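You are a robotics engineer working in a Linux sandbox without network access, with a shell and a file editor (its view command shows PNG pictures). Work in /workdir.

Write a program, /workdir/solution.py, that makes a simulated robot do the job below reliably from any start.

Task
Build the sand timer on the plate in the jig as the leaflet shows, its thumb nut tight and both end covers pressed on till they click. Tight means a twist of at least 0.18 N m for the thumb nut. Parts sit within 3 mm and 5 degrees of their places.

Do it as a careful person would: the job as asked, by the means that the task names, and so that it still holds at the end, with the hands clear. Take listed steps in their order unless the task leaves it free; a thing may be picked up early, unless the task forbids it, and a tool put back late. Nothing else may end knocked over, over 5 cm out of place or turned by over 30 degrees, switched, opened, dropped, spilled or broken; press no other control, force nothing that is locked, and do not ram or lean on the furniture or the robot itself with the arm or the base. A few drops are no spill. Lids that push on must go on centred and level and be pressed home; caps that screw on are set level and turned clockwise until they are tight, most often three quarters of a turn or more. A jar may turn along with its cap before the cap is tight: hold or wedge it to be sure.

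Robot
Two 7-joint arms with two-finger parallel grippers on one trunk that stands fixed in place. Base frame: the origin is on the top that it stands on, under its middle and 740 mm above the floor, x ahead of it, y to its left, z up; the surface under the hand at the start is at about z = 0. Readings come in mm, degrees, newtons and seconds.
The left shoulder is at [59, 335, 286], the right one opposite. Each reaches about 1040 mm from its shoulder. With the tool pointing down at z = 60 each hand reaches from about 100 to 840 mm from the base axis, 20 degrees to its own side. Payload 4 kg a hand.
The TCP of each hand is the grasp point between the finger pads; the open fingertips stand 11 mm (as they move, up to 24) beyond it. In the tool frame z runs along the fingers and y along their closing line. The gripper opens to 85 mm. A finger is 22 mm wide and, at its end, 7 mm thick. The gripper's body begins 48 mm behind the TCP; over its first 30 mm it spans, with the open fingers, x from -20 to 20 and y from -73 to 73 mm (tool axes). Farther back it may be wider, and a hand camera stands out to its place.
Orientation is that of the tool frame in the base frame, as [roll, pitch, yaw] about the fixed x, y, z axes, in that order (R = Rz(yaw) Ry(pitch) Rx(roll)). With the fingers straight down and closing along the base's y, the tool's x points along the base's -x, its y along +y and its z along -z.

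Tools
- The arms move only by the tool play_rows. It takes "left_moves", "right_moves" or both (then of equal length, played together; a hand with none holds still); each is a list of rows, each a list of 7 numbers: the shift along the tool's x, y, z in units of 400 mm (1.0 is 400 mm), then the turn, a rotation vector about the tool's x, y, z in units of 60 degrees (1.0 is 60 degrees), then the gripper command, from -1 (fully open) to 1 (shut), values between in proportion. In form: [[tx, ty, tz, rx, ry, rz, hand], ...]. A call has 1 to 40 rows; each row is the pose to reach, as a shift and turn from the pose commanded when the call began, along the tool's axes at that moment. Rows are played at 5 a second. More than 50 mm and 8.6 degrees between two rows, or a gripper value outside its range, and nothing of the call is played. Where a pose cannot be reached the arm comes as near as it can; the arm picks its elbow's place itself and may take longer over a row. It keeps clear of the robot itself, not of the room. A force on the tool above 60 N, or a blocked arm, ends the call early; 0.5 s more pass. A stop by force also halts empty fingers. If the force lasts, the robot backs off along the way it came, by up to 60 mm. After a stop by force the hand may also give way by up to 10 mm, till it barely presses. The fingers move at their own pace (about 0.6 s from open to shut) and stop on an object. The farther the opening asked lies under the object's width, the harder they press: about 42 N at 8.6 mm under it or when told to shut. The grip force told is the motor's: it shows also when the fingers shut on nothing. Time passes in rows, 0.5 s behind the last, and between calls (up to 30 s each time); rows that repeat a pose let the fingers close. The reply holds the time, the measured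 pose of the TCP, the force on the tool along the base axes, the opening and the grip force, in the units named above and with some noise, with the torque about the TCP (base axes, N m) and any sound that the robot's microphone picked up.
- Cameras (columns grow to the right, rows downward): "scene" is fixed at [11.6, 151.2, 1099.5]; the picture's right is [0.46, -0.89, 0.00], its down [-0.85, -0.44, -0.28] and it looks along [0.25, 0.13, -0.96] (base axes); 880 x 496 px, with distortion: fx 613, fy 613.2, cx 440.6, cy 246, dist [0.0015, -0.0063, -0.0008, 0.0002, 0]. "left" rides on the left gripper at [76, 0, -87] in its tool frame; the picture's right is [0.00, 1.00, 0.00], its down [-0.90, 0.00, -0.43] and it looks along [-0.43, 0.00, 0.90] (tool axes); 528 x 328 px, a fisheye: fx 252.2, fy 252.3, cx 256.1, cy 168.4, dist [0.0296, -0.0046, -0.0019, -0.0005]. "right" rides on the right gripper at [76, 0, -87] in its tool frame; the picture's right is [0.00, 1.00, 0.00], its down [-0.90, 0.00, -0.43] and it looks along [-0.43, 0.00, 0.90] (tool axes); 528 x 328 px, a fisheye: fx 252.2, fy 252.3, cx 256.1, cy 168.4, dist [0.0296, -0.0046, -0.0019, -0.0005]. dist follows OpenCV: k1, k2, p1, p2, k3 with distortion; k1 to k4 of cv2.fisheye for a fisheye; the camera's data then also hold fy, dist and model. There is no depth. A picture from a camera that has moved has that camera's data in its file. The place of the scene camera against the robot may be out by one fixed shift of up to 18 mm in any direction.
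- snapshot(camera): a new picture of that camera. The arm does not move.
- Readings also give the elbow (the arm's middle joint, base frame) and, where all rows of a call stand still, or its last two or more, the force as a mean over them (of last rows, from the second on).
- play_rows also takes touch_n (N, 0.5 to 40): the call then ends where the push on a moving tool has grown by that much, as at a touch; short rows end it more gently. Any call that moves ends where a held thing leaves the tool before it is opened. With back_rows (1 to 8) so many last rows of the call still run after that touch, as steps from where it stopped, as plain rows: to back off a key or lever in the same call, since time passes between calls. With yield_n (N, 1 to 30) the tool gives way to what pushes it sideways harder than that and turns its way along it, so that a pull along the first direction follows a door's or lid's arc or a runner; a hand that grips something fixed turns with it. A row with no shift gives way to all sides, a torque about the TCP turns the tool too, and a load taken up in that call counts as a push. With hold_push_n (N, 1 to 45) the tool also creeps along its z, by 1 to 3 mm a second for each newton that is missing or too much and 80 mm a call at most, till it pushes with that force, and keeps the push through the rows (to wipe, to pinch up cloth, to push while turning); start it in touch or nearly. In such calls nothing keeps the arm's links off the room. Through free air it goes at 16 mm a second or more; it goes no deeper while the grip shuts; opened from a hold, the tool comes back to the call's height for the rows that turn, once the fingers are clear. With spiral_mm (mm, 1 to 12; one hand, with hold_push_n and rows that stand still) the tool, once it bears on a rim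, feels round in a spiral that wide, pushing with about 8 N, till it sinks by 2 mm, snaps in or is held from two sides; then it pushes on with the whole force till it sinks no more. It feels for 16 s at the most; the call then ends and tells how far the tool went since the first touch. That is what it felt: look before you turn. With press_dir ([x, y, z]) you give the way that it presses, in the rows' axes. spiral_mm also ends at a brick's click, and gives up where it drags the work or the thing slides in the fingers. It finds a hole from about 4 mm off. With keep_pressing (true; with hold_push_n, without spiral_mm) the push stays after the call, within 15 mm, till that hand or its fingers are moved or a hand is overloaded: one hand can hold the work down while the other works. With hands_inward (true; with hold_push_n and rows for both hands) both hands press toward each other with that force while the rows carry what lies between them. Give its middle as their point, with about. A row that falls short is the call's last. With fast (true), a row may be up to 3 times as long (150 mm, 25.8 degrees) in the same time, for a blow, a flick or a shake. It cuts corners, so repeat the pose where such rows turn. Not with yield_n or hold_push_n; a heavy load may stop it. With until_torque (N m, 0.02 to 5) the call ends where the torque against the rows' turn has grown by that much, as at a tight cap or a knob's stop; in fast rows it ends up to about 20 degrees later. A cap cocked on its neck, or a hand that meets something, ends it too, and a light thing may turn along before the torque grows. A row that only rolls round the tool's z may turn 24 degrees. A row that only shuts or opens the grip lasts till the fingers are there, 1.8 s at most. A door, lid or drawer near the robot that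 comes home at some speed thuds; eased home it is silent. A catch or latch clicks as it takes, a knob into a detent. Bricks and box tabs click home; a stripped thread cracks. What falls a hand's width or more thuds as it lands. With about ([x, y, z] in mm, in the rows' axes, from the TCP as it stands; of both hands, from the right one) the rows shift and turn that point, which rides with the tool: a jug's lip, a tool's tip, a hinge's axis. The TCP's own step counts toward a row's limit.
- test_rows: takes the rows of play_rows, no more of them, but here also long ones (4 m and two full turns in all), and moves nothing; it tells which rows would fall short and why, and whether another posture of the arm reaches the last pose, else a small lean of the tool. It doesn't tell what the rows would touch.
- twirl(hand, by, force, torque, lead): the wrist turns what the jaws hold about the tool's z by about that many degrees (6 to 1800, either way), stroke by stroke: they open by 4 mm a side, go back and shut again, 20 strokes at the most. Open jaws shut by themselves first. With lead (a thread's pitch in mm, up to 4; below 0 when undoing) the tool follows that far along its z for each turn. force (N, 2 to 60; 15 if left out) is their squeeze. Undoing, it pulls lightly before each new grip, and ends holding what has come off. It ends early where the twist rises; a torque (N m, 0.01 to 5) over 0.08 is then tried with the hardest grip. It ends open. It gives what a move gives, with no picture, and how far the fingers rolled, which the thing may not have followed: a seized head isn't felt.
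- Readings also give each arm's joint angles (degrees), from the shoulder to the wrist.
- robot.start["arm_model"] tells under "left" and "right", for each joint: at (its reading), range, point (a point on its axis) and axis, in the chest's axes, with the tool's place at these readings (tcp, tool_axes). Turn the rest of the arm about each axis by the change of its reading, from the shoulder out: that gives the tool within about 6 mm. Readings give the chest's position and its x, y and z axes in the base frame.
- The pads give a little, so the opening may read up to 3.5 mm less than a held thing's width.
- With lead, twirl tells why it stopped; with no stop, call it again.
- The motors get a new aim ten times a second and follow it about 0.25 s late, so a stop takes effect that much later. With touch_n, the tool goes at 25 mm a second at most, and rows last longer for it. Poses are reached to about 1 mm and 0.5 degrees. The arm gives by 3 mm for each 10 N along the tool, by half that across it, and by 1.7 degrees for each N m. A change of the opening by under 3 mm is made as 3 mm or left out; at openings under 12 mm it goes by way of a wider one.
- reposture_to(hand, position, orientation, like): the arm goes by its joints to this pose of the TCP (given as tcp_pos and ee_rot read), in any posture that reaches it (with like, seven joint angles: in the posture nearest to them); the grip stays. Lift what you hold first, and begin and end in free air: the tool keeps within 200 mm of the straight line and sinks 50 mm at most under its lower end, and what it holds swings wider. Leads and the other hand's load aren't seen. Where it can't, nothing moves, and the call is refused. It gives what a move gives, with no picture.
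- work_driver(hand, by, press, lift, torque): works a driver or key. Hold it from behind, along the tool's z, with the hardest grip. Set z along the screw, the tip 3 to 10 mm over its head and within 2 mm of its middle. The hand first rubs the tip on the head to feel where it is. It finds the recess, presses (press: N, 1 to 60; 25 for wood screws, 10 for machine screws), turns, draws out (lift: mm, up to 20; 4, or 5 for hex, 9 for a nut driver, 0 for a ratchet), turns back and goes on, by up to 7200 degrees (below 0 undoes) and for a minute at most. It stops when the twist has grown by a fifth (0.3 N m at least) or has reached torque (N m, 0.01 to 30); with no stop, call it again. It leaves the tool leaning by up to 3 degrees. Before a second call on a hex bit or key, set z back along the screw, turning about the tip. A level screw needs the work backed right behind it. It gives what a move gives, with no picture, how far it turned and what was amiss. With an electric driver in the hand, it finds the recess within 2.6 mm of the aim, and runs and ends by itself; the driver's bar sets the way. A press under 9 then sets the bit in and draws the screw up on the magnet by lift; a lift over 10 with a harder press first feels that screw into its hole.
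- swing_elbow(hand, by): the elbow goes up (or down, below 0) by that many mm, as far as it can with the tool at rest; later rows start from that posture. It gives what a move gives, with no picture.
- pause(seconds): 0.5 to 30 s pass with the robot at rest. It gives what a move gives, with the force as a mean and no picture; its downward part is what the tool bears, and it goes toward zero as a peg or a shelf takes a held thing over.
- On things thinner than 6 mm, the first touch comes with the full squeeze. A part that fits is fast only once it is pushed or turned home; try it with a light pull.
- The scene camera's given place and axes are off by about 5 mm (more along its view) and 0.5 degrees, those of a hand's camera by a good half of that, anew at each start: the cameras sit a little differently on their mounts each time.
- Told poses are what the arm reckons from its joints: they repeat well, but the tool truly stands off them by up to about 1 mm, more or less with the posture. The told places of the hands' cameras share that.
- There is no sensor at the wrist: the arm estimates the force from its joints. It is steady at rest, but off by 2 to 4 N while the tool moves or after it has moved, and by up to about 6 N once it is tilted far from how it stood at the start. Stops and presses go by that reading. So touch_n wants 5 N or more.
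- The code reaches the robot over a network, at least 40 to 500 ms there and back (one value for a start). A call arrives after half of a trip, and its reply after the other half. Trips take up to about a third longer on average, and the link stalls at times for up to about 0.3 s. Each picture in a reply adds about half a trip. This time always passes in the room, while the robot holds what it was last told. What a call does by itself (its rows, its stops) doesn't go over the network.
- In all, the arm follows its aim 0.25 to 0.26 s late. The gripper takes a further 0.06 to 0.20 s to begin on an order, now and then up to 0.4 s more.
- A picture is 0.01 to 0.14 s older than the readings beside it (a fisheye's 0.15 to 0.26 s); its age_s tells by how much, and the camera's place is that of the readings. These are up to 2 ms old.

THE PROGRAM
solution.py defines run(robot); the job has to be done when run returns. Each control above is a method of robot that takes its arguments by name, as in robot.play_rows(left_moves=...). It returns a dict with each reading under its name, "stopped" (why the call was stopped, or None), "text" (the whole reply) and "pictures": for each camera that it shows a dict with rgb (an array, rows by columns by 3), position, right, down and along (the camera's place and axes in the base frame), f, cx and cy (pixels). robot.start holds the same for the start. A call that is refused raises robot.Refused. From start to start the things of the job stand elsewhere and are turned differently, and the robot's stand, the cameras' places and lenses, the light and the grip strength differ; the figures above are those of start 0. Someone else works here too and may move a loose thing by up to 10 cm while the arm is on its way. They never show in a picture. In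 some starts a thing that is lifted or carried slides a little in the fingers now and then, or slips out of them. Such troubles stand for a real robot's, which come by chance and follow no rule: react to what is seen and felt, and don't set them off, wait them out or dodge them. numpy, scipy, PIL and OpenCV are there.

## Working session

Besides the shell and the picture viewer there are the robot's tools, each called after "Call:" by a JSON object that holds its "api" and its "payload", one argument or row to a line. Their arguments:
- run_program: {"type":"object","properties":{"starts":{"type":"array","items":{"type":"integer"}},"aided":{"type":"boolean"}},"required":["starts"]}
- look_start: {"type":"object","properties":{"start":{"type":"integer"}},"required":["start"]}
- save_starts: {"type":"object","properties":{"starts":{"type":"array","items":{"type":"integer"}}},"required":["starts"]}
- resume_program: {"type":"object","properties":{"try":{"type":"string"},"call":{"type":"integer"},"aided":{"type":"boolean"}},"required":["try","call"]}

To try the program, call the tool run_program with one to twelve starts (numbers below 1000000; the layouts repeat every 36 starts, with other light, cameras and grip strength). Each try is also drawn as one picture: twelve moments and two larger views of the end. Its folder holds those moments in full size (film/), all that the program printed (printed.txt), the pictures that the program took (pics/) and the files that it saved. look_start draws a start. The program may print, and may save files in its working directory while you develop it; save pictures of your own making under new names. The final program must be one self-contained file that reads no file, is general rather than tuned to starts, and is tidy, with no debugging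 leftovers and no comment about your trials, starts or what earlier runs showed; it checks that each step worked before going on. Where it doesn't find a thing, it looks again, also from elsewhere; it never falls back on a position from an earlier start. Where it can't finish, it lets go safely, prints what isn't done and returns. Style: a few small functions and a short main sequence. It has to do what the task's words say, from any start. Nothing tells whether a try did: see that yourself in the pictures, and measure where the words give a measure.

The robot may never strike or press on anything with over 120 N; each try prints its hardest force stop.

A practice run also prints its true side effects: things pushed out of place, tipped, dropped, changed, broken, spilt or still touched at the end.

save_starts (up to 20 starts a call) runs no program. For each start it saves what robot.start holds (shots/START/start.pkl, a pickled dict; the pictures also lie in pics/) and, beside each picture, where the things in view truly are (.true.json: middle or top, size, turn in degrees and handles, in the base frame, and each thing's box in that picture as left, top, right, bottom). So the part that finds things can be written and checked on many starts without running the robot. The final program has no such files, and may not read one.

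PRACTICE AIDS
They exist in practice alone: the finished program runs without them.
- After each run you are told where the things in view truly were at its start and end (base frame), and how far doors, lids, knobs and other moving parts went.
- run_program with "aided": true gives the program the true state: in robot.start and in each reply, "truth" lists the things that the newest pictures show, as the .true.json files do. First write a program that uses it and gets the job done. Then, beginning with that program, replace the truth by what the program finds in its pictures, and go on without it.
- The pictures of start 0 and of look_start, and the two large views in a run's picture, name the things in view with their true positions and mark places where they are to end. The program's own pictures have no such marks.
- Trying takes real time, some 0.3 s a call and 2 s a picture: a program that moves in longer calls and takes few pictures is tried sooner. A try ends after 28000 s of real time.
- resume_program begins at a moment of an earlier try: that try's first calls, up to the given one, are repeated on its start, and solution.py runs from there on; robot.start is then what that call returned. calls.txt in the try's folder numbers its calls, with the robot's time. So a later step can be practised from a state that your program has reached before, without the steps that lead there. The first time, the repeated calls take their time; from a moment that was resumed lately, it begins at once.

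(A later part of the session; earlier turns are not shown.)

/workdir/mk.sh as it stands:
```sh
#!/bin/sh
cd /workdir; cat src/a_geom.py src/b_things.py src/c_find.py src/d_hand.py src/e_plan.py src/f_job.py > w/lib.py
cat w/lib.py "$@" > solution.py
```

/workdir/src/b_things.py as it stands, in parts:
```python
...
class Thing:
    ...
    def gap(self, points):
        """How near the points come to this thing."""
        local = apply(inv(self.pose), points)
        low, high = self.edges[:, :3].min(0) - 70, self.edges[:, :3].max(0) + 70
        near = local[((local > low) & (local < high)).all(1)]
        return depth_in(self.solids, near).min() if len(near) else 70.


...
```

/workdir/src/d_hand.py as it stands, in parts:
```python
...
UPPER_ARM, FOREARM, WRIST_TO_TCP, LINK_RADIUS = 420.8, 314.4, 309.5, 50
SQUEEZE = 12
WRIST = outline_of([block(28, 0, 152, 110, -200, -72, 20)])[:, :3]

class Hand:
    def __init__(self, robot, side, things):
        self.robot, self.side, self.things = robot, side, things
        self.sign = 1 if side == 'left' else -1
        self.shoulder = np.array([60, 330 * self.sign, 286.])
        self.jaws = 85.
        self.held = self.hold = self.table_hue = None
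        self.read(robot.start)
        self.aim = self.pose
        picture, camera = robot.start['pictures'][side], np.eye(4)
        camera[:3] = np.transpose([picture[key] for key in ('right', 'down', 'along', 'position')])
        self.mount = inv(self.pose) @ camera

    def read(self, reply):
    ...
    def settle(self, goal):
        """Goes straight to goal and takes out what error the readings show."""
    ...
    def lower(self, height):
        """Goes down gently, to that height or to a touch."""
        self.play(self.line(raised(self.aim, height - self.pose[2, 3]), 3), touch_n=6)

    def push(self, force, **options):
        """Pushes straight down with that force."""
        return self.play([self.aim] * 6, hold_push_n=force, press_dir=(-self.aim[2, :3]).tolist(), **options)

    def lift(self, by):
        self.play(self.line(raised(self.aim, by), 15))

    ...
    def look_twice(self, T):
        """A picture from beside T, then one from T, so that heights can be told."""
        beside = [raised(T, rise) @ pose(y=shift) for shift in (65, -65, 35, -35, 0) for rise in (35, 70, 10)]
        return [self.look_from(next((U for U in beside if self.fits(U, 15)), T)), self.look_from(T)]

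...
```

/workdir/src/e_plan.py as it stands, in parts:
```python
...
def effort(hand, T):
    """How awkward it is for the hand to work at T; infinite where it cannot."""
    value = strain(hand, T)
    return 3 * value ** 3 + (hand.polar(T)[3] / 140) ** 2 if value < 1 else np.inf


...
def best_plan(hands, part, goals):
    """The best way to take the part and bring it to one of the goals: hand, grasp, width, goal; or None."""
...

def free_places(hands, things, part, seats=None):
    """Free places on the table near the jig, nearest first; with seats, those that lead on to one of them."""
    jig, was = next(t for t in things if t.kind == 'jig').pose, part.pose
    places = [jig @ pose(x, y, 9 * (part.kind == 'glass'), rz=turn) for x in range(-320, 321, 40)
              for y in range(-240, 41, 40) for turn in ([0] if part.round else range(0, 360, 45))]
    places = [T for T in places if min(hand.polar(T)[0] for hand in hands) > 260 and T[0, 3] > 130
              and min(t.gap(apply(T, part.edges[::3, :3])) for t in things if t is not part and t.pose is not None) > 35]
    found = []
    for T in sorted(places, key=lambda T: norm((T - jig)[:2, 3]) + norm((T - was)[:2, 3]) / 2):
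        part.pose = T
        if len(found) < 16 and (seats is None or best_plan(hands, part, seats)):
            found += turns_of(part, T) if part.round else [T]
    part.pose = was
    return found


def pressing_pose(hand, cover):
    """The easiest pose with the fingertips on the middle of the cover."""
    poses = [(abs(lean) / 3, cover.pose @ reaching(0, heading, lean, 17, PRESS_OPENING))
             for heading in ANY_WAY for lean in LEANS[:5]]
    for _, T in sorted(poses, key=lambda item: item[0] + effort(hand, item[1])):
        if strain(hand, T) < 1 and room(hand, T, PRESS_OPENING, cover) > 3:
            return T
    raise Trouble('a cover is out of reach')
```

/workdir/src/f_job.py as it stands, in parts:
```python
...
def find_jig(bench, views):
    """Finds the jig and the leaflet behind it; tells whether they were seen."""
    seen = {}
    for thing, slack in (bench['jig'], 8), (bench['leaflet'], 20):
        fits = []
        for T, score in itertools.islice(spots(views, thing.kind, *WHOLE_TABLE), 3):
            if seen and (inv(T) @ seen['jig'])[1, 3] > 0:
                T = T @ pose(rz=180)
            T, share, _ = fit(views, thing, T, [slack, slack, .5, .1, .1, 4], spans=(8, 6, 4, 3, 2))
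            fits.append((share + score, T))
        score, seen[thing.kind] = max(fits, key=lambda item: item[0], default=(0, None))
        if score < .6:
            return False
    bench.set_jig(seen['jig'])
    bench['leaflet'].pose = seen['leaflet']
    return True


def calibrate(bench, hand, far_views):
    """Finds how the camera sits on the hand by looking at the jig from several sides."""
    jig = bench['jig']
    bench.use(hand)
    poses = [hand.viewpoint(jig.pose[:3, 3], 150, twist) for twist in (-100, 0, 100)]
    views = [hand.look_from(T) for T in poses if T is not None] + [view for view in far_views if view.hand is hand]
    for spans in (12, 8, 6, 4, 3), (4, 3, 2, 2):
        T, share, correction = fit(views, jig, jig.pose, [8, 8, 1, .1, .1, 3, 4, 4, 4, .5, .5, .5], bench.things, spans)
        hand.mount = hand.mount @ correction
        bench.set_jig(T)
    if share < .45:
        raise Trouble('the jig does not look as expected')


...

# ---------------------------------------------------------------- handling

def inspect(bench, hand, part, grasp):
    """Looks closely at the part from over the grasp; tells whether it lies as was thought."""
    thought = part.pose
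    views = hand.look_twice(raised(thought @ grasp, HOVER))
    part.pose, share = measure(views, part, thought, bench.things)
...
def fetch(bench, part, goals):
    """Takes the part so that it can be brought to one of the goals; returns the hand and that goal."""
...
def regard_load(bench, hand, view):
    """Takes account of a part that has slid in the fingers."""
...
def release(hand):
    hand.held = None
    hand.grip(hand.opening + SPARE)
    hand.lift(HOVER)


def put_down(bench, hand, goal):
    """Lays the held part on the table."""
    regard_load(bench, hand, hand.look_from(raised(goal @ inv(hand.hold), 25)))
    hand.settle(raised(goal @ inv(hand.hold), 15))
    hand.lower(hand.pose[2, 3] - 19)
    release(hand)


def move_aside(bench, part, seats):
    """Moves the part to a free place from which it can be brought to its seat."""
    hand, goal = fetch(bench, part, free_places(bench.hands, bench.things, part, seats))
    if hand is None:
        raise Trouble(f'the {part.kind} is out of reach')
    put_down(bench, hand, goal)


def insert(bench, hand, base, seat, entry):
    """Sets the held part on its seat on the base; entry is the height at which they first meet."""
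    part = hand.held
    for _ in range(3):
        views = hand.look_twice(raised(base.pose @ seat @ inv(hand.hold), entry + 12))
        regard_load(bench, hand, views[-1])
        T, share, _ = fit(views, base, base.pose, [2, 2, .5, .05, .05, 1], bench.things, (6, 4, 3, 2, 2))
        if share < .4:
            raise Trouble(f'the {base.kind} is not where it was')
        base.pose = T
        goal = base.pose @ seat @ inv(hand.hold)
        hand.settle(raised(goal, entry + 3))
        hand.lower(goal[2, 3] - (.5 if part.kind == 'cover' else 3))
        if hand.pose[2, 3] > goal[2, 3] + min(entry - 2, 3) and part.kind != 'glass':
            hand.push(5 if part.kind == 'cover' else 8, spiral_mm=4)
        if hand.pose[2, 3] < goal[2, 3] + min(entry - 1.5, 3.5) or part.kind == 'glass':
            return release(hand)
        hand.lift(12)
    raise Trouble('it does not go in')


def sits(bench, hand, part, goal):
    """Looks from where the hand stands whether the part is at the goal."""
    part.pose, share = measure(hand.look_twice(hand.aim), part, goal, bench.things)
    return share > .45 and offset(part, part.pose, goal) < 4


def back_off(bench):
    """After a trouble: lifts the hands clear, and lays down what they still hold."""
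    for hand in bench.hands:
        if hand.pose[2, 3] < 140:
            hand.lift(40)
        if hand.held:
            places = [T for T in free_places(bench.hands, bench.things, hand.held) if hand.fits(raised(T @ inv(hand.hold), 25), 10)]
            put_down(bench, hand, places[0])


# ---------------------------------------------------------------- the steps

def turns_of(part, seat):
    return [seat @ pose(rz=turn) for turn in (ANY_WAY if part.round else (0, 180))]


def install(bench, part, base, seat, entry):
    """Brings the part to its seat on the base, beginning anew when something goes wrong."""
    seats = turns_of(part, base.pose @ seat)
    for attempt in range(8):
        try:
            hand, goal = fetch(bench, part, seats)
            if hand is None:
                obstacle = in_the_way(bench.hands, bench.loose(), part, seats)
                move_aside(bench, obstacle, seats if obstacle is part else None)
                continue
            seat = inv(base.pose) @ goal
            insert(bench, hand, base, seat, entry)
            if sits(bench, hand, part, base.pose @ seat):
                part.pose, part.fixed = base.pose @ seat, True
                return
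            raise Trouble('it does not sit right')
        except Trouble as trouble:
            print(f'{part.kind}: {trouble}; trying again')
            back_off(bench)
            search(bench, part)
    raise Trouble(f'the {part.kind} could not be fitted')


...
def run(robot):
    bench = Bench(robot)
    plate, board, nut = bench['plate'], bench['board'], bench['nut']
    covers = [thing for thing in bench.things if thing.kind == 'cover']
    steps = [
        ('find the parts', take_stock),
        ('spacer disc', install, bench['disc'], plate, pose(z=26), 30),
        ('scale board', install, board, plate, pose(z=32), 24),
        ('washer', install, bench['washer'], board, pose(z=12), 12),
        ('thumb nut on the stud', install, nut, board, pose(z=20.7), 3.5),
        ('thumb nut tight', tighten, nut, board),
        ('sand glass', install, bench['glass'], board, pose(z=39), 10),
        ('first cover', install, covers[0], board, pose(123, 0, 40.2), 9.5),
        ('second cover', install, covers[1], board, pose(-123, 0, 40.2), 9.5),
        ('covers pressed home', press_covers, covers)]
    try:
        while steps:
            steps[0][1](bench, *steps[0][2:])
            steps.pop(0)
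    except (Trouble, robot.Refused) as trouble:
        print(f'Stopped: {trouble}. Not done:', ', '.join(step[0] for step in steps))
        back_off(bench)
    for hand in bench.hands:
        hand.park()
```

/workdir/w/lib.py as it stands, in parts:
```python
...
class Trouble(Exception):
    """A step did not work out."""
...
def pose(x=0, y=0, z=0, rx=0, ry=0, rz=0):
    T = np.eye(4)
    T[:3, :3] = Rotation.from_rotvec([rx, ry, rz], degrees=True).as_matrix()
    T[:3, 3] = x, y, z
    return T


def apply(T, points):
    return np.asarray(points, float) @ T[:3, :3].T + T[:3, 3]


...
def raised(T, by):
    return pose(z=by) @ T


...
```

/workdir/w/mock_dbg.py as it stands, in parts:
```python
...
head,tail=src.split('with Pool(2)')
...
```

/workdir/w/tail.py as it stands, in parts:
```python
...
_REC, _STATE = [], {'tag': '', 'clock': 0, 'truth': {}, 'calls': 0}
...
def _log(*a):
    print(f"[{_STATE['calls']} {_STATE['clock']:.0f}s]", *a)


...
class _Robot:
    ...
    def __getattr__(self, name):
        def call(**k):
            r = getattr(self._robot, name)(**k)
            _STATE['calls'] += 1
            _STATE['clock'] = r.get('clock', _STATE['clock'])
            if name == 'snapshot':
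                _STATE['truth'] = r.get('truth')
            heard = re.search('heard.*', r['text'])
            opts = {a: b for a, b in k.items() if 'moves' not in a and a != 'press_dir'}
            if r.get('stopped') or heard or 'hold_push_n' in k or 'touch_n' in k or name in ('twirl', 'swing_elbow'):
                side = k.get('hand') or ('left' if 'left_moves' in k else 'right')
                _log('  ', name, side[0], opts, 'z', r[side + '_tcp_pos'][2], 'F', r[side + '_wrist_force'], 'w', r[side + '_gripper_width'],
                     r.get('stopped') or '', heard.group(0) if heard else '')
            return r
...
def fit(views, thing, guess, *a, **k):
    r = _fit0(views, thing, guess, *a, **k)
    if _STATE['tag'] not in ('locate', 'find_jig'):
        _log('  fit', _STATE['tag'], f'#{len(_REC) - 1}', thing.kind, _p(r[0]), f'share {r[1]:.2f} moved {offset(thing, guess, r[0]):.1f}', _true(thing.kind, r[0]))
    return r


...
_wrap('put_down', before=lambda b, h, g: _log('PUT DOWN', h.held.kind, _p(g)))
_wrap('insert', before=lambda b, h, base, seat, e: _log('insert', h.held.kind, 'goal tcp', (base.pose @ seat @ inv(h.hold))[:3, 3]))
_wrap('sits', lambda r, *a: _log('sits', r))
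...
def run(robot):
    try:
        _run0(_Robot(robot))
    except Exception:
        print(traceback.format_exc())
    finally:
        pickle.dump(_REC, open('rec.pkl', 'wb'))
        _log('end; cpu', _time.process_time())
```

```bash
cd /workdir && python3 - <<'EOF'
def sub(p,a,b,n=1):
    s=open(p).read();assert s.count(a)>=1,(p,a);open(p,'w').write(s.replace(a,b) if n==0 else s.replace(a,b,n))
sub('src/b_things.py',"self.edges[:, :3].min(0) - 70, self.edges[:, :3].max(0) + 70","self.edges[:, :3].min(0) - 80, self.edges[:, :3].max(0) + 80")
sub('src/b_things.py',"else 70.","else 80.")
sub('src/f_job.py',"[slack, slack, .5, .1, .1, 4]","[slack, slack, .01, .01, .01, 4]")
sub('src/f_job.py',"[8, 8, 1, .1, .1, 3, 4, 4, 4, .5, .5, .5]","[8, 8, .01, .01, .01, 3, 4, 4, 4, .5, .5, .5]")
s=open('src/f_job.py').read()
a=s.index('def insert(');b=s.index('def sits(')
s=s[:a]+'''def insert(bench, hand, base, seat):
    """Sets the held part on its seat on the base."""
    part = hand.held
    entry, play = MATING[part.kind]
    for _ in range(3):
        views = hand.look_twice(raised(base.pose @ seat @ inv(hand.hold), entry + 12))
        regard_load(bench, hand, views[-1])
        T, share, _ = fit(views, base, base.pose, [2, 2, .02, .02, .02, 1], bench.things, (6, 4, 3, 2, 2))
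        if share < .4:
            raise Trouble(f'the {base.kind} is not where it was')
        base.pose = T
        goal = base.pose @ seat @ inv(hand.hold)
        hand.settle(raised(goal, entry + 3))
        hand.lower(goal[2, 3] - (.5 if part.kind == 'cover' else 3))
        if hand.pose[2, 3] > goal[2, 3] + play and part.kind != 'glass':
            hand.push(5 if part.kind == 'cover' else 8, spiral_mm=4)
        if hand.pose[2, 3] < goal[2, 3] + play:
            return release(hand)
        hand.lift(goal[2, 3] + entry + 12 - hand.pose[2, 3])
    raise Trouble('it does not go in')


'''+s[b:]
s=s.replace("def install(bench, part, base, seat, entry):","def install(bench, part, base, seat):").replace("insert(bench, hand, base, seat, entry)","insert(bench, hand, base, seat)")
for a in ("pose(z=26), 30","pose(z=32), 24","pose(z=12), 12","pose(z=20.7), 3.5","pose(z=39), 10","pose(123, 0, 40.2), 9.5","pose(-123, 0, 40.2), 9.5"):
    assert a in s;s=s.replace(a,a.rsplit(',',1)[0])
s=s.replace('''# ---------------------------------------------------------------- handling
''','''# ---------------------------------------------------------------- handling

# How high over its seat a part first meets the stud, rim or pegs, and under what height it counts as in.
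MATING = {'disc': (30, 12), 'board': (24, 3), 'washer': (12, 7), 'nut': (3.5, 1.9), 'glass': (10, 4), 'cover': (9.5, 4.5)}

''')
a=s.index('def move_aside(');b=s.index('def insert(')
s=s[:a]+'''def move_aside(bench, part, seats):
    """Moves the part to a free place; with seats, to one from which it can be brought to them."""
    places = free_places(bench.things, part, lambda: seats is None or best_plan(bench.hands, part, seats))
    hand, goal = fetch(bench, part, places)
    if hand is None:
        raise Trouble(f'the {part.kind} is out of reach')
    put_down(bench, hand, goal)


'''+s[b:]
a=s.index('def back_off(');b=s.index('# ---------------------------------------------------------------- the steps')
s=s[:a]+'''def back_off(bench):
    """After a trouble: lifts the hands clear, and lays down what they still hold."""
    for hand in bench.hands:
        try:
            if hand.pose[2, 3] < 140:
                hand.lift(40)
            if hand.held:
                part, grasp = hand.held, inv(hand.hold)
                places = free_places(bench.things, part, lambda: effort(hand, part.pose @ grasp) < np.inf)
                put_down(bench, hand, min(places, key=lambda T: effort(hand, T @ grasp), default=part.pose))
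        except Trouble as trouble:
            print(f'While backing off: {trouble}')


'''+s[b:]
open('src/f_job.py','w').write(s)
s=open('src/e_plan.py').read()
a=s.index('def free_places(');b=s.index('def pressing_pose(')
s=s[:a]+'''def free_places(things, part, suits):
    """Some free places on the table near the jig at which the part, lying there, suits."""
    jig, was = next(t for t in things if t.kind == 'jig').pose, part.pose
    places = [jig @ pose(x, y, 9 * (part.kind == 'glass'), rz=turn) for x in range(-320, 321, 40)
              for y in range(-240, 41, 40) for turn in range(0, 360, 90 if part.round else 45)]
    others, found = [t for t in things if t is not part and t.pose is not None], []
    for T in sorted(places, key=lambda T: norm((T - jig)[:2, 3]) + norm((T - was)[:2, 3]) / 2):
        part.pose, points = T, apply(T, part.edges[::3, :3])
        if (len(found) < 24 and T[0, 3] > 130 and norm(abs(T[:2, 3]) - SHOULDER[:2]) > 260
                and all(t.gap(points) > 35 for t in others) and suits()):
            found.append(T)
    part.pose = was
    return found


'''+s[b:]
open('src/e_plan.py','w').write(s)
sub('src/d_hand.py',"SQUEEZE = 12\n","SHOULDER = np.array([60, 330, 286.])\nSQUEEZE = 12\n")
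sub('src/d_hand.py',"np.array([60, 330 * self.sign, 286.])","SHOULDER * [1, self.sign, 1]")
sub('w/tail.py','''    print(f"[{_STATE['calls']} {_STATE['clock']:.0f}s]", *a)''','''    with open('log.txt', 'a') as f:
        _print(f"[{_STATE['calls']} {_STATE['clock']:.0f}s]", *a, file=f)


_print = print


def print(*a):
    _log('PRINT', *a)
    _print(*a)''')
sub('w/tail.py',"lambda b, h, base, seat, e:","lambda b, h, base, seat:")
sub('w/tail.py',"r.get('stopped') or '', heard","(r.get('stopped') or '').split(';')[0][-70:], heard")
sub('w/tail.py',"print(traceback.format_exc())","_log(traceback.format_exc())\n        print('CRASH', traceback.format_exc()[-200:])")
EOF
./mk.sh w/tail.py; OMP_NUM_THREADS=1 timeout 570 python3 w/mock_dbg.py 9 13 14 21 25 35
```

```text
9 13s 1059 di:l bo:r36@33 aside bo:r24@30 wa:l nu:l gl:l@36 co:r(gap1) co:r
13 5s 1078 di:r bo:l12@0 gl:r@36 aside wa:r nu:r gl:r@36 co:l co:r
14 13s 1044 di:l bo:r@-0 wa:l nu:l gl:l@-36 co:r36w34 aside co:l12 co:l
21 8s 1034 di:l bo:r@-0 gl:r@-36 aside wa:l nu:l gl:r@-36 co:r48 co:l
25 13s 1167 di:r bo:l@0 wa:r nu:r gl:l@85 co:l co:r12w34 aside co:l
35 11s 932 di:l bo:l@-0 wa:l nu:r gl:l@36 co:l24 co:l12w34 aside co:l
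```

Call:
{"api": "run_program", "payload": {
  "starts": [0,1,2,3,4,5,6,7,8,9,10,11],
  "aided": true
}}

```text
start 0: the program ran to its end; ended at 1126 s after 646 calls; force stops 0; side effects: none; picture: runs/017_start0/film.png
truly, at the start (base frame, mm): spacer disc middle [235.0, 358.0, 16.0], turned -90.0 degrees; brass washer middle [235.0, 292.0, 15.0], turned -90.0 degrees; scale board middle [295.0, 568.0, 25.0], turned -124.0 degrees; sand glass middle [440.0, -49.0, 9.0], turned -162.0 degrees; thumb nut middle [165.0, 250.0, 6.0], turned 176.0 degrees; end cover middle [187.0, 172.0, 9.0], turned 116.0 degrees; end cover middle [451.0, -125.0, 9.0], turned 162.0 degrees; wall plate middle [370.0, 210.0, 34.0], turned -90.0 degrees; leaflet middle [611.0, 284.0, 133.0], turned -98.0 degrees
truly, at the end (base frame, mm): scale board middle [370.0, 210.0, 57.0], turned 90.0 degrees; sand glass middle [370.0, 208.0, 71.0], turned 90.0 degrees; thumb nut middle [370.0, 210.0, 52.0], turned -158.0 degrees; end cover middle [370.0, 333.0, 80.0], turned 90.0 degrees; end cover middle [370.0, 87.0, 80.0], turned -90.0 degrees
glass: it does not go in; trying again
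glass: it could not be taken; trying again
glass: it could not be taken; trying again

start 1: the program ran to its end; ended at 699 s after 347 calls; force stops 0; side effects: none; picture: runs/017_start1/film.png
truly, at the start (base frame, mm): spacer disc middle [235.0, 208.0, 16.0], turned -90.0 degrees; brass washer middle [242.0, 146.0, 15.0], turned -78.0 degrees; scale board middle [500.0, 342.0, 25.0], turned 105.0 degrees; sand glass middle [355.0, -173.0, 16.0], turned 49.0 degrees; thumb nut middle [261.0, 48.0, 6.0], turned 33.0 degrees; end cover middle [166.0, 33.0, 9.0], turned -78.0 degrees; end cover middle [401.0, -316.0, 9.0], turned 103.0 degrees; leaflet middle [685.0, 7.0, 133.0], turned -90.0 degrees; wall plate middle [370.0, 60.0, 34.0], turned -90.0 degrees
truly, at the end (base frame, mm): brass washer middle [370.0, 59.0, 45.0], turned -32.0 degrees; scale board middle [370.0, 59.0, 57.0], turned 90.0 degrees; sand glass middle [370.0, 58.0, 71.0], turned 90.0 degrees; thumb nut middle [370.0, 60.0, 52.0], turned 1.0 degrees; end cover middle [371.0, -64.0, 80.0], turned -89.0 degrees; end cover middle [370.0, 182.0, 80.0], turned -90.0 degrees

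start 2: the program ran to its end; ended at 837 s after 351 calls; force stops 0; side effects: none; picture: runs/017_start2/film.png
truly, at the start (base frame, mm): spacer disc middle [185.0, 158.0, 16.0], turned -90.0 degrees; brass washer middle [188.0, 91.0, 15.0], turned -89.0 degrees; scale board middle [367.0, 325.0, 25.0], turned -50.0 degrees; sand glass middle [376.0, -224.0, 9.0], turned -9.0 degrees; thumb nut middle [206.0, 12.0, 6.0], turned 124.0 degrees; end cover middle [126.0, 15.0, 9.0], turned -67.0 degrees; end cover middle [333.0, -309.0, 9.0], turned 24.0 degrees; leaflet middle [615.0, 74.0, 133.0], turned -94.0 degrees; wall plate middle [320.0, 10.0, 34.0], turned -90.0 degrees
truly, at the end (base frame, mm): scale board middle [320.0, 11.0, 57.0], turned -90.0 degrees; sand glass middle [320.0, 12.0, 71.0], turned -90.0 degrees; thumb nut middle [320.0, 10.0, 52.0], turned 104.0 degrees; end cover middle [320.0, 134.0, 80.0], turned -90.0 degrees; end cover middle [320.0, -112.0, 80.0], turned -90.0 degrees

start 3: the program ran to its end; ended at 801 s after 399 calls; force stops 0; side effects: none; picture: runs/017_start3/film.png
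truly, at the start (base frame, mm): spacer disc middle [658.0, 115.0, 16.0], turned 180.0 degrees; brass washer middle [592.0, 115.0, 15.0], turned 180.0 degrees; scale board middle [835.0, -44.0, 25.0], turned 36.0 degrees; sand glass middle [162.0, 81.0, 9.0], turned 113.0 degrees; thumb nut middle [532.0, 65.0, 6.0], turned -177.0 degrees; end cover middle [343.0, 201.0, 9.0], turned -153.0 degrees; end cover middle [289.0, -94.0, 9.0], turned -175.0 degrees; leaflet middle [575.0, -290.0, 133.0], turned -179.0 degrees; wall plate middle [510.0, -20.0, 34.0], turned 180.0 degrees
truly, at the end (base frame, mm): scale board middle [510.0, -20.0, 57.0], turned 0.0 degrees; sand glass middle [509.0, -20.0, 71.0], turned 0.0 degrees; thumb nut middle [510.0, -20.0, 52.0], turned -164.0 degrees; end cover middle [387.0, -20.0, 80.0], turned -180.0 degrees; end cover middle [633.0, -20.0, 80.0], turned -180.0 degrees
Stopped: the hand did not arrive (None). Not done: covers pressed home

start 4: the program ran to its end; ended at 525 s after 240 calls; force stops 0; side effects: none; picture: runs/017_start4/film.png
truly, at the start (base frame, mm): spacer disc middle [235.0, 308.0, 16.0], turned -90.0 degrees; brass washer middle [235.0, 242.0, 15.0], turned -90.0 degrees; scale board middle [381.0, 488.0, 25.0], turned 17.0 degrees; sand glass middle [335.0, -258.0, 9.0], turned 40.0 degrees; thumb nut middle [169.0, 234.0, 6.0], turned 7.0 degrees; end cover middle [494.0, 43.0, 9.0], turned 39.0 degrees; end cover middle [254.0, -213.0, 9.0], turned 32.0 degrees; wall plate middle [370.0, 160.0, 34.0], turned -90.0 degrees; leaflet middle [662.0, 140.0, 133.0], turned -96.0 degrees
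truly, at the end (base frame, mm): brass washer middle [370.0, 159.0, 45.0], turned -45.0 degrees; scale board middle [370.0, 159.0, 57.0], turned -90.0 degrees; sand glass middle [335.0, -258.0, 9.0], turned 40.0 degrees; thumb nut middle [370.0, 160.0, 52.0], turned -28.0 degrees; end cover middle [494.0, 43.0, 9.0], turned 39.0 degrees; end cover middle [254.0, -213.0, 9.0], turned 32.0 degrees
nut: it slipped out of the fingers; trying again
Stopped: there is no clear way for the hand. Not done: thumb nut tight, sand glass, first cover, second cover, covers pressed home

start 5: the program ran to its end; ended at 1459 s after 545 calls; force stops 0; side effects: none; picture: runs/017_start5/film.png
truly, at the start (base frame, mm): spacer disc middle [235.0, 258.0, 16.0], turned -90.0 degrees; brass washer middle [235.0, 192.0, 15.0], turned -90.0 degrees; scale board middle [442.0, 447.0, 25.0], turned 111.0 degrees; sand glass middle [363.0, -105.0, 16.0], turned -51.0 degrees; thumb nut middle [327.0, 311.0, 6.0], turned 143.0 degrees; end cover middle [187.0, 80.0, 9.0], turned 163.0 degrees; end cover middle [358.0, -248.0, 9.0], turned -157.0 degrees; wall plate middle [370.0, 110.0, 34.0], turned -90.0 degrees; leaflet middle [638.0, 11.0, 133.0], turned -102.0 degrees
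truly, at the end (base frame, mm): scale board middle [370.0, 110.0, 57.0], turned 90.0 degrees; sand glass middle [363.0, -105.0, 16.0], turned -51.0 degrees; thumb nut middle [370.0, 110.0, 52.0], turned 127.0 degrees; end cover middle [187.0, 80.0, 9.0], turned 163.0 degrees; end cover middle [358.0, -248.0, 9.0], turned -157.0 degrees
glass: the glass is out of reach; trying again
glass: the glass is out of reach; trying again
glass: the glass is out of reach; trying again
glass: the glass is out of reach; trying again
glass: the glass is out of reach; trying again
glass: the glass is out of reach; trying again
glass: the glass is out of reach; trying again
glass: the glass is out of reach; trying again
Stopped: the glass could not be fitted. Not done: sand glass, first cover, second cover, covers pressed home

start 6: the program ran to its end; ended at 985 s after 421 calls; force stops 0; side effects: none; picture: runs/017_start6/film.png
truly, at the start (base frame, mm): spacer disc middle [185.0, 258.0, 16.0], turned -90.0 degrees; brass washer middle [185.0, 192.0, 15.0], turned -90.0 degrees; scale board middle [355.0, 405.0, 25.0], turned -144.0 degrees; sand glass middle [338.0, -243.0, 9.0], turned -115.0 degrees; thumb nut middle [205.0, 115.0, 6.0], turned 121.0 degrees; end cover middle [376.0, -68.0, 9.0], turned -100.0 degrees; end cover middle [212.0, -214.0, 9.0], turned 77.0 degrees; leaflet middle [574.0, 58.0, 133.0], turned -84.0 degrees; wall plate middle [320.0, 110.0, 34.0], turned -90.0 degrees
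truly, at the end (base frame, mm): scale board middle [320.0, 110.0, 57.0], turned 90.0 degrees; sand glass middle [320.0, 109.0, 71.0], turned -90.0 degrees; thumb nut middle [320.0, 110.0, 52.0], turned 87.0 degrees; end cover middle [320.0, 233.0, 80.0], turned -90.0 degrees; end cover middle [320.0, -13.0, 80.0], turned 90.0 degrees
board: it slipped out of the fingers; trying again
cover: the fingers met something on the way down; trying again

start 7: the program ran to its end; ended at 985 s after 554 calls; force stops 0; side effects: none; picture: runs/017_start7/film.png
truly, at the start (base frame, mm): spacer disc middle [185.0, 358.0, 16.0], turned -90.0 degrees; brass washer middle [185.0, 292.0, 15.0], turned -90.0 degrees; scale board middle [414.0, 565.0, 25.0], turned -137.0 degrees; sand glass middle [217.0, 198.0, 9.0], turned 92.0 degrees; thumb nut middle [89.0, 231.0, 6.0], turned -7.0 degrees; end cover middle [282.0, 0.0, 9.0], turned -51.0 degrees; end cover middle [301.0, -106.0, 9.0], turned -165.0 degrees; leaflet middle [576.0, 117.0, 133.0], turned -102.0 degrees; wall plate middle [320.0, 210.0, 34.0], turned -90.0 degrees
truly, at the end (base frame, mm): scale board middle [320.0, 210.0, 57.0], turned 90.0 degrees; sand glass middle [320.0, 210.0, 71.0], turned 90.0 degrees; thumb nut middle [320.0, 210.0, 52.0], turned 171.0 degrees; end cover middle [321.0, 87.0, 80.0], turned -90.0 degrees; end cover middle [320.0, 333.0, 80.0], turned -90.0 degrees
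glass: it could not be taken; trying again
glass: it could not be taken; trying again

start 8: the program ran to its end; ended at 819 s after 403 calls; force stops 0; side effects: none; picture: runs/017_start8/film.png
truly, at the start (base frame, mm): spacer disc middle [235.0, 359.0, 16.0], turned -93.0 degrees; brass washer middle [225.0, 290.0, 15.0], turned -91.0 degrees; scale board middle [352.0, 552.0, 25.0], turned 25.0 degrees; sand glass middle [292.0, 8.0, 13.0], turned 178.0 degrees; thumb nut middle [196.0, 179.0, 6.0], turned 138.0 degrees; end cover middle [123.0, 217.0, 9.0], turned -31.0 degrees; end cover middle [458.0, -154.0, 9.0], turned 85.0 degrees; leaflet middle [569.0, 173.0, 133.0], turned -82.0 degrees; wall plate middle [370.0, 210.0, 34.0], turned -90.0 degrees
truly, at the end (base frame, mm): scale board middle [370.0, 210.0, 57.0], turned -90.0 degrees; sand glass middle [370.0, 211.0, 71.0], turned -90.0 degrees; thumb nut middle [370.0, 210.0, 52.0], turned 104.0 degrees; end cover middle [370.0, 333.0, 81.0], turned -90.0 degrees; end cover middle [370.0, 87.0, 81.0], turned 91.0 degrees
cover: there is no clear way for the hand; trying again
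Stopped: it is not to be seen. Not done: second cover, covers pressed home

start 9: the program ran to its end; ended at 761 s after 367 calls; force stops 0; side effects: none; picture: runs/017_start9/film.png
truly, at the start (base frame, mm): spacer disc middle [658.0, 115.0, 16.0], turned -180.0 degrees; brass washer middle [592.0, 115.0, 15.0], turned -180.0 degrees; scale board middle [768.0, 86.0, 25.0], turned -96.0 degrees; sand glass middle [250.0, -73.0, 15.0], turned 1.0 degrees; thumb nut middle [535.0, 164.0, 6.0], turned -164.0 degrees; end cover middle [286.0, -7.0, 9.0], turned 13.0 degrees; end cover middle [134.0, 39.0, 9.0], turned -76.0 degrees; leaflet middle [590.0, -261.0, 133.0], turned -165.0 degrees; wall plate middle [510.0, -20.0, 34.0], turned -180.0 degrees
truly, at the end (base frame, mm): scale board middle [509.0, -20.0, 57.0], turned -180.0 degrees; sand glass middle [508.0, -20.0, 71.0], turned 0.0 degrees; thumb nut middle [510.0, -20.0, 52.0], turned 144.0 degrees; end cover middle [286.0, -7.0, 9.0], turned 13.0 degrees; end cover middle [134.0, 39.0, 9.0], turned -76.0 degrees
glass: it does not sit right; trying again
Stopped: it is not to be seen. Not done: sand glass, first cover, second cover, covers pressed home

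start 10: the program ran to its end; ended at 1531 s after 825 calls; force stops 0; side effects: wj timer plate was pushed out of place; picture: runs/017_start10/film.png
truly, at the start (base frame, mm): spacer disc middle [235.0, 308.0, 16.0], turned -90.0 degrees; brass washer middle [235.0, 242.0, 15.0], turned -90.0 degrees; scale board middle [326.0, 464.0, 25.0], turned 39.0 degrees; sand glass middle [432.0, -67.0, 16.0], turned -71.0 degrees; thumb nut middle [158.0, -16.0, 6.0], turned 141.0 degrees; end cover middle [337.0, -30.0, 9.0], turned -79.0 degrees; end cover middle [288.0, -215.0, 9.0], turned -43.0 degrees; wall plate middle [370.0, 160.0, 34.0], turned -90.0 degrees; leaflet middle [656.0, 160.0, 133.0], turned -86.0 degrees
truly, at the end (base frame, mm): brass washer middle [264.0, 147.0, 41.0], turned -87.0 degrees; scale board middle [262.0, 148.0, 53.0], turned -132.0 degrees; sand glass middle [131.0, 79.0, 9.0], turned -90.0 degrees; thumb nut middle [263.0, 148.0, 48.0], turned 121.0 degrees; end cover middle [337.0, -30.0, 9.0], turned -79.0 degrees; end cover middle [288.0, -215.0, 9.0], turned -43.0 degrees
glass: the board is not where it was; trying again
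glass: it could not be taken; trying again
glass: the board is not where it was; trying again
glass: it could not be taken; trying again
glass: the glass is out of reach; trying again
glass: it could not be taken; trying again
glass: it could not be taken; trying again
glass: the board is not where it was; trying again
Stopped: the glass could not be fitted. Not done: sand glass, first cover, second cover, covers pressed home

start 11: the program ran to its end; ended at 691 s after 342 calls; force stops 0; side effects: none; picture: runs/017_start11/film.png
truly, at the start (base frame, mm): spacer disc middle [234.0, 313.0, 16.0], turned -90.0 degrees; brass washer middle [235.0, 242.0, 15.0], turned -90.0 degrees; scale board middle [416.0, 424.0, 25.0], turned 178.0 degrees; sand glass middle [196.0, 189.0, 15.0], turned -176.0 degrees; thumb nut middle [280.0, 282.0, 6.0], turned 163.0 degrees; end cover middle [387.0, -102.0, 9.0], turned -131.0 degrees; end cover middle [320.0, -232.0, 9.0], turned -54.0 degrees; wall plate middle [370.0, 160.0, 34.0], turned -90.0 degrees; leaflet middle [604.0, 26.0, 133.0], turned -93.0 degrees
truly, at the end (base frame, mm): scale board middle [370.0, 160.0, 57.0], turned 90.0 degrees; sand glass middle [370.0, 161.0, 71.0], turned -90.0 degrees; thumb nut middle [370.0, 160.0, 52.0], turned -173.0 degrees; end cover middle [370.0, 283.0, 80.0], turned -90.0 degrees; end cover middle [370.0, 37.0, 80.0], turned -90.0 degrees
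```

```bash
cd /workdir; cat > w/log.sh <<'EOF'
#!/bin/sh
# usage: log.sh run [from-pattern] [lines]
sed -e "s/play_rows //; s/the force on the tool changed by as much as was asked/TOUCH/; s/stopped in row //; s/ (\(left\|right\) hand)//; s/'//g; s/  */ /g; s/\[ /[/g; s/hold_push_n/push/; s/spiral_mm/sp/; s/ tilt 0.0//;s/\.0\b//g" runs/$1/log.txt | grep -v swing_elbow | awk -v p="${2:-.}" '$0~p{f=1} f' | head -${3:-200} | cut -c1-170
EOF
chmod +x w/log.sh; w/log.sh 017_start11
```

```text
[42 76s] fit calibrate #10 jig [370. 160. 0.] yaw -90 share 0.80 moved 8.2 ERR [0. -0. -12.] -0
[42 76s] fit calibrate #10 jig [370. 160. 0.] yaw -90 share 0.82 moved 0.1 ERR [0. 0. -12.] -0
[54 104s] fit calibrate #13 jig [371. 159.3 0. ] yaw -90.1 share 0.78 moved 1.4 ERR [1. -0.7 -12. ] -0.1
[54 104s] fit calibrate #13 jig [371. 159.3 0. ] yaw -90.1 share 0.81 moved 0 ERR [1. -0.7 -12. ] -0.1
[54 104s] locate disc [235.1 312.6 12.8] yaw 0
[54 104s] locate washer [235.8 241.5 12.9] yaw 0
[54 104s] locate nut [280.5 282. -0.2] yaw 0
[54 104s] locate cover [386.8 -102.2 0.7] yaw 48.8
[54 104s] locate board [417.4 424.1 -1.1] yaw 177.5
[54 104s] locate glass [195.1 190. 15. ] yaw -174.8 tilt 2.8
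[54 104s] locate cover [320.2 -231.7 1. ] yaw 125.5
[62 144s] fit inspect #15 disc [234.2 313. 13.3] yaw 0 tilt 0.5 share 0.94 moved 1.2 ERR [0.2 0. 0.3] -90
[62 144s] fit inspect #15 disc [234. 313. 13.] yaw 0 share 0.91 moved 0.2 ERR [0. 0. 0.] -90
[67 150s] r {touch_n: 6} z 36.5 F [-1.6, 1.1, 0.2] w 49.1 
[69 152s] picked disc right [-0. 0. 23.9] yaw 15 tilt 180 opening 38.7
[69 152s] insert disc goal tcp [371.1 159.6 49.6]
[75 159s] fit regard_load #17 disc [371.4 159.3 68.5] yaw 44.8 tilt 1.4 share 0.78 moved 0.6 ERR [-0.6 -0.7 -0.5] -89.2
[75 159s] fit insert #17 plate [370.3 160.1 -0. ] yaw -90.1 share 0.67 moved 1.1 ERR [0.3 0.1 -12. ] -0.1
[80 166s] r {touch_n: 6} z 49.5 F [-3.2, -0.8, 5.6] w 38.7 
[88 174s] fit sits #19 disc [370.4 160.9 26.1] yaw 44.9 tilt 0.7 share 0.91 moved 0.9 ERR [0.4 -0.1 0.1] 89.9
[88 174s] sits True
[96 191s] fit inspect #21 board [417.1 424.2 -0.6] yaw 177.6 tilt 0.2 share 0.87 moved 0.7 ERR [1.1 0.2 -0.6] -0.4
[96 191s] fit inspect #21 board [417.6 424. -0. ] yaw 177.5 share 0.83 moved 0.5 ERR [1.6 0. -0. ] -0.5
[101 198s] l {touch_n: 6} z 24.9 F [0.4, -0.3, -0.1] w 61.2 
[103 200s] picked board left [-0. -0. 25.2] yaw 180 tilt 168 opening 52
[103 200s] insert board goal tcp [370.3 159.5 57.4]
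[109 208s] fit regard_load #23 board [370.7 160.4 67.8] yaw 90 tilt 0.3 share 0.87 moved 1.7 ERR [0.7 -0.6 -0.2] 0
[109 208s] fit insert #23 plate [370.6 159.2 -0. ] yaw -90.1 share 0.79 moved 0.9 ERR [0.6 -0.8 -12. ] -0.1
[114 215s] l {touch_n: 6} z 57.5 F [1.1, -0.5, 0.8] w 52 10: TOUCH 
[122 222s] fit sits #25 board [370.2 159.6 31.9] yaw 89.9 share 0.93 moved 0.7 ERR [0.2 -0.4 -0.1] -0.1
[122 222s] sits True
[131 242s] fit inspect #27 washer [234.5 242.1 12.3] yaw 0 tilt 0.1 share 0.81 moved 1.5 ERR [-0.5 0.1 -0.7] -90
[131 242s] fit inspect #27 washer [234.8 241.9 13. ] yaw 0 share 0.76 moved 0.4 ERR [-0.2 -0.1 -0. ] -90
[136 248s] r {touch_n: 6} z 34.6 F [-1, 1.7, 2] w 32.8 
[138 250s] picked washer right [0. 0. 23.] yaw 0 tilt 180 opening 24.1
[138 250s] insert washer goal tcp [370.7 159.3 66.7]
[144 257s] fit regard_load #29 washer [370.9 158.5 67.1] yaw 59.7 tilt 1.8 share 0.67 moved 0.8 ERR [-0.1 -0.5 0.1] 89.7
[144 257s] fit insert #29 board [369.8 160. 32. ] yaw 90 share 0.81 moved 1.3 ERR [-0.2 0. -0. ] -0
[149 263s] r {touch_n: 6} z 67.9 F [-1.8, 2.3, 0.8] w 24.1 6: TOUCH 
[157 270s] fit sits #31 washer [370.2 160.8 44.5] yaw 60 tilt 0.3 share 0.79 moved 1 ERR [0.2 0.8 0.5] 90
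[157 270s] sits True
[163 276s] fit inspect #33 nut [279.8 282.1 0.7] yaw 0 tilt 0.5 share 1.00 moved 1.2 ERR [-0.2 0.1 0.7] 17
[163 276s] fit inspect #33 nut [279.5 282.1 0. ] yaw 0 share 1.00 moved 0.3 ERR [-0.5 0.1 0. ] 17
[168 282s] r {touch_n: 6} z 26.8 F [-2.1, 0.9, 1.8] w 35.6 
[170 284s] picked nut right [-0. 0. 26.9] yaw 15 tilt 180 opening 26
[170 284s] insert nut goal tcp [369.7 159.8 79.1]
[176 291s] fit regard_load #35 nut [369. 159.3 68.3] yaw 45.1 tilt 0.5 share 0.89 moved 0.4 ERR [0. 0.3 0.3] 17.1
[176 291s] fit insert #35 board [369.5 160. 32. ] yaw 90 share 0.80 moved 0.4 ERR [-0.5 -0. -0. ] -0
[181 297s] r {touch_n: 6} z 79 F [-1.3, -0.2, 2.4] w 26 4: TOUCH 
[189 304s] fit sits #37 nut [370. 160.3 53. ] yaw 45 tilt 0.6 share 0.89 moved 0.8 ERR [0. 0.3 -0. ] 17
[189 304s] sits True
[195 309s] fit tighten #39 nut [370.2 160.2 53.1] yaw 45 tilt 0.4 share 0.88 moved 0.9 ERR [0.2 0.2 0.1] 17
[205 319s] r {push: 6} z 79.9 F [-1, -0.7, 6.2] w 26 
[206 381s] twirl r {hand: right, by: 1800, force: 20, torque: 0.28, lead: 1} z 77.3 F [-1.8, 2.6, 0.6] w 38.7 
[207 453s] twirl r {hand: right, by: 1800, force: 20, torque: 0.28, lead: 1} z 75.3 F [-1, 0.5, 0.5] w 38.7 
[208 502s] twirl r {hand: right, by: 1800, force: 20, torque: 0.28, lead: 1} z 74.1 F [-0.5, 1.3, 0.9] w 39.3 the twist at the wrist rose to the torque asked for 
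[216 510s] fit tighten #41 nut [370.1 159.7 47.6] yaw 90 tilt 0.2 share 0.90 moved 0.9 ERR [0.1 -0.3 0.6] 83
[222 516s] fit inspect #43 glass [193.5 191.8 15.3] yaw -173.3 tilt 3.3 share 0.56 moved 5.9 ERR [-2.5 2.8 0.3] 2.7
[227 521s] r {touch_n: 6} z 31.2 F [-0.8, 2, 0.8] w 27.2 
[229 524s] picked glass right [36. -0. 18.8] yaw 180 tilt 180 opening 17.9
[229 524s] insert glass goal tcp [369.5 123.4 89.4]
[235 532s] fit regard_load #45 glass [370.1 160.8 93.2] yaw -90 tilt 0.1 share 0.74 moved 1.5 ERR [0.1 -1.2 1.2] 0
[235 532s] fit insert #45 board [370. 159.3 32. ] yaw 90.3 share 0.84 moved 1.4 ERR [-0. 0.3 -0. ] 0.3
[240 538s] r {touch_n: 6} z 89 F [-1.2, 1.2, 0.9] w 17.9 6: TOUCH 
[248 545s] fit sits #47 glass [369.8 160.5 70.6] yaw -89.5 tilt 1.2 share 0.71 moved 3.4 ERR [-0.2 -0.5 -0.4] 0.5
[248 545s] sits True
[258 567s] fit inspect #49 cover [387.2 -102.8 0.4] yaw 49.2 tilt 0.7 share 0.86 moved 1.1 ERR [0.2 -0.8 0.4] 0.2
[258 567s] fit inspect #49 cover [387.3 -102.8 0. ] yaw 49.1 share 0.87 moved 0.2 ERR [0.3 -0.8 0. ] 0.1
[263 572s] l {touch_n: 6} z 24.1 F [-0.1, -0.3, 1.1] w 61.6 
[265 575s] picked cover left [-0. -0. 23.9] yaw 180 tilt 180 opening 52
[265 575s] insert cover goal tcp [369.3 282.3 96.2]
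[272 585s] fit regard_load #51 cover [367.3 282.2 94.4] yaw 90.5 tilt 0.3 share 0.87 moved 0.7 ERR [1.3 0.2 0.4] 0.5
[272 585s] fit insert #51 board [370.5 158.6 32. ] yaw 90.1 share 0.79 moved 1.3 ERR [0.5 -0.4 -0. ] 0.1
[277 590s] l {touch_n: 6} z 105 F [-0.3, -0.9, -1.3] w 52 w 3: TOUCH 
[278 594s] l {push: 5, sp: 4} z 96.1 F [-0.1, -1.2, 1.2] w 52 row 6: it sank and bears again, or is held from two sides 
[286 603s] fit sits #53 cover [370.3 282.1 72.8] yaw 90.1 tilt 0.5 share 0.85 moved 1.1 ERR [1.3 -0.9 0.8] 0.1
[286 603s] sits True
[292 612s] fit inspect #55 cover [320. -232.6 0.9] yaw 125.9 tilt 0.8 share 0.90 moved 1.2 ERR [-0. -0.6 0.9] -0.1
[292 612s] fit inspect #55 cover [320. -232.3 0. ] yaw 125.8 share 0.89 moved 0.3 ERR [0. -0.3 0. ] -0.2
[297 618s] l {touch_n: 6} z 23.3 F [0.2, -0.4, -0.2] w 61.2 
[299 621s] picked cover left [-0. -0. 23.9] yaw 180 tilt 180 opening 52
[299 621s] insert cover goal tcp [370.8 35.9 96.1]
[305 628s] fit regard_load #57 cover [371.5 35.4 93.8] yaw 90.1 tilt 0.7 share 0.81 moved 1.2 ERR [0.5 -0.6 0.8] 0.1
[305 628s] fit insert #57 board [370.9 158.1 32. ] yaw 90 share 0.82 moved 0.8 ERR [0.9 -0.9 -0. ] 0
[310 634s] l {touch_n: 6} z 104.3 F [0.4, -0.4, -1] w 52 w 4: TOUCH 
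[311 638s] l {push: 5, sp: 4} z 95.7 F [1, -0.8, 1.1] w 52 row 6: it sank and bears again, or is held from two sides 
[319 645s] fit sits #59 cover [370.7 35.7 73.2] yaw 89.9 tilt 0.2 share 0.85 moved 1.2 ERR [0.7 -1.3 1.2] -0.1
[319 645s] sits True
[333 671s] l {push: 5} z 113.6 F [0.3, 0.6, 4.6] w 13.7 
[334 673s] r {push: 24} z 112.1 F [-4.9, -3.1, 25.1] w 13.7 heard: snap
[335 675s] r {push: 5} z 112.2 F [-0.8, 2.1, 4.5] w 13.7 
[336 677s] l {push: 24} z 112.3 F [-2.7, 0.3, 23.2] w 14 heard: snap
[337 678s] l {push: 5} z 112.4 F [1.3, -0.4, 4.3] w 14 
[342 691s] end; cpu 36.79355621
```

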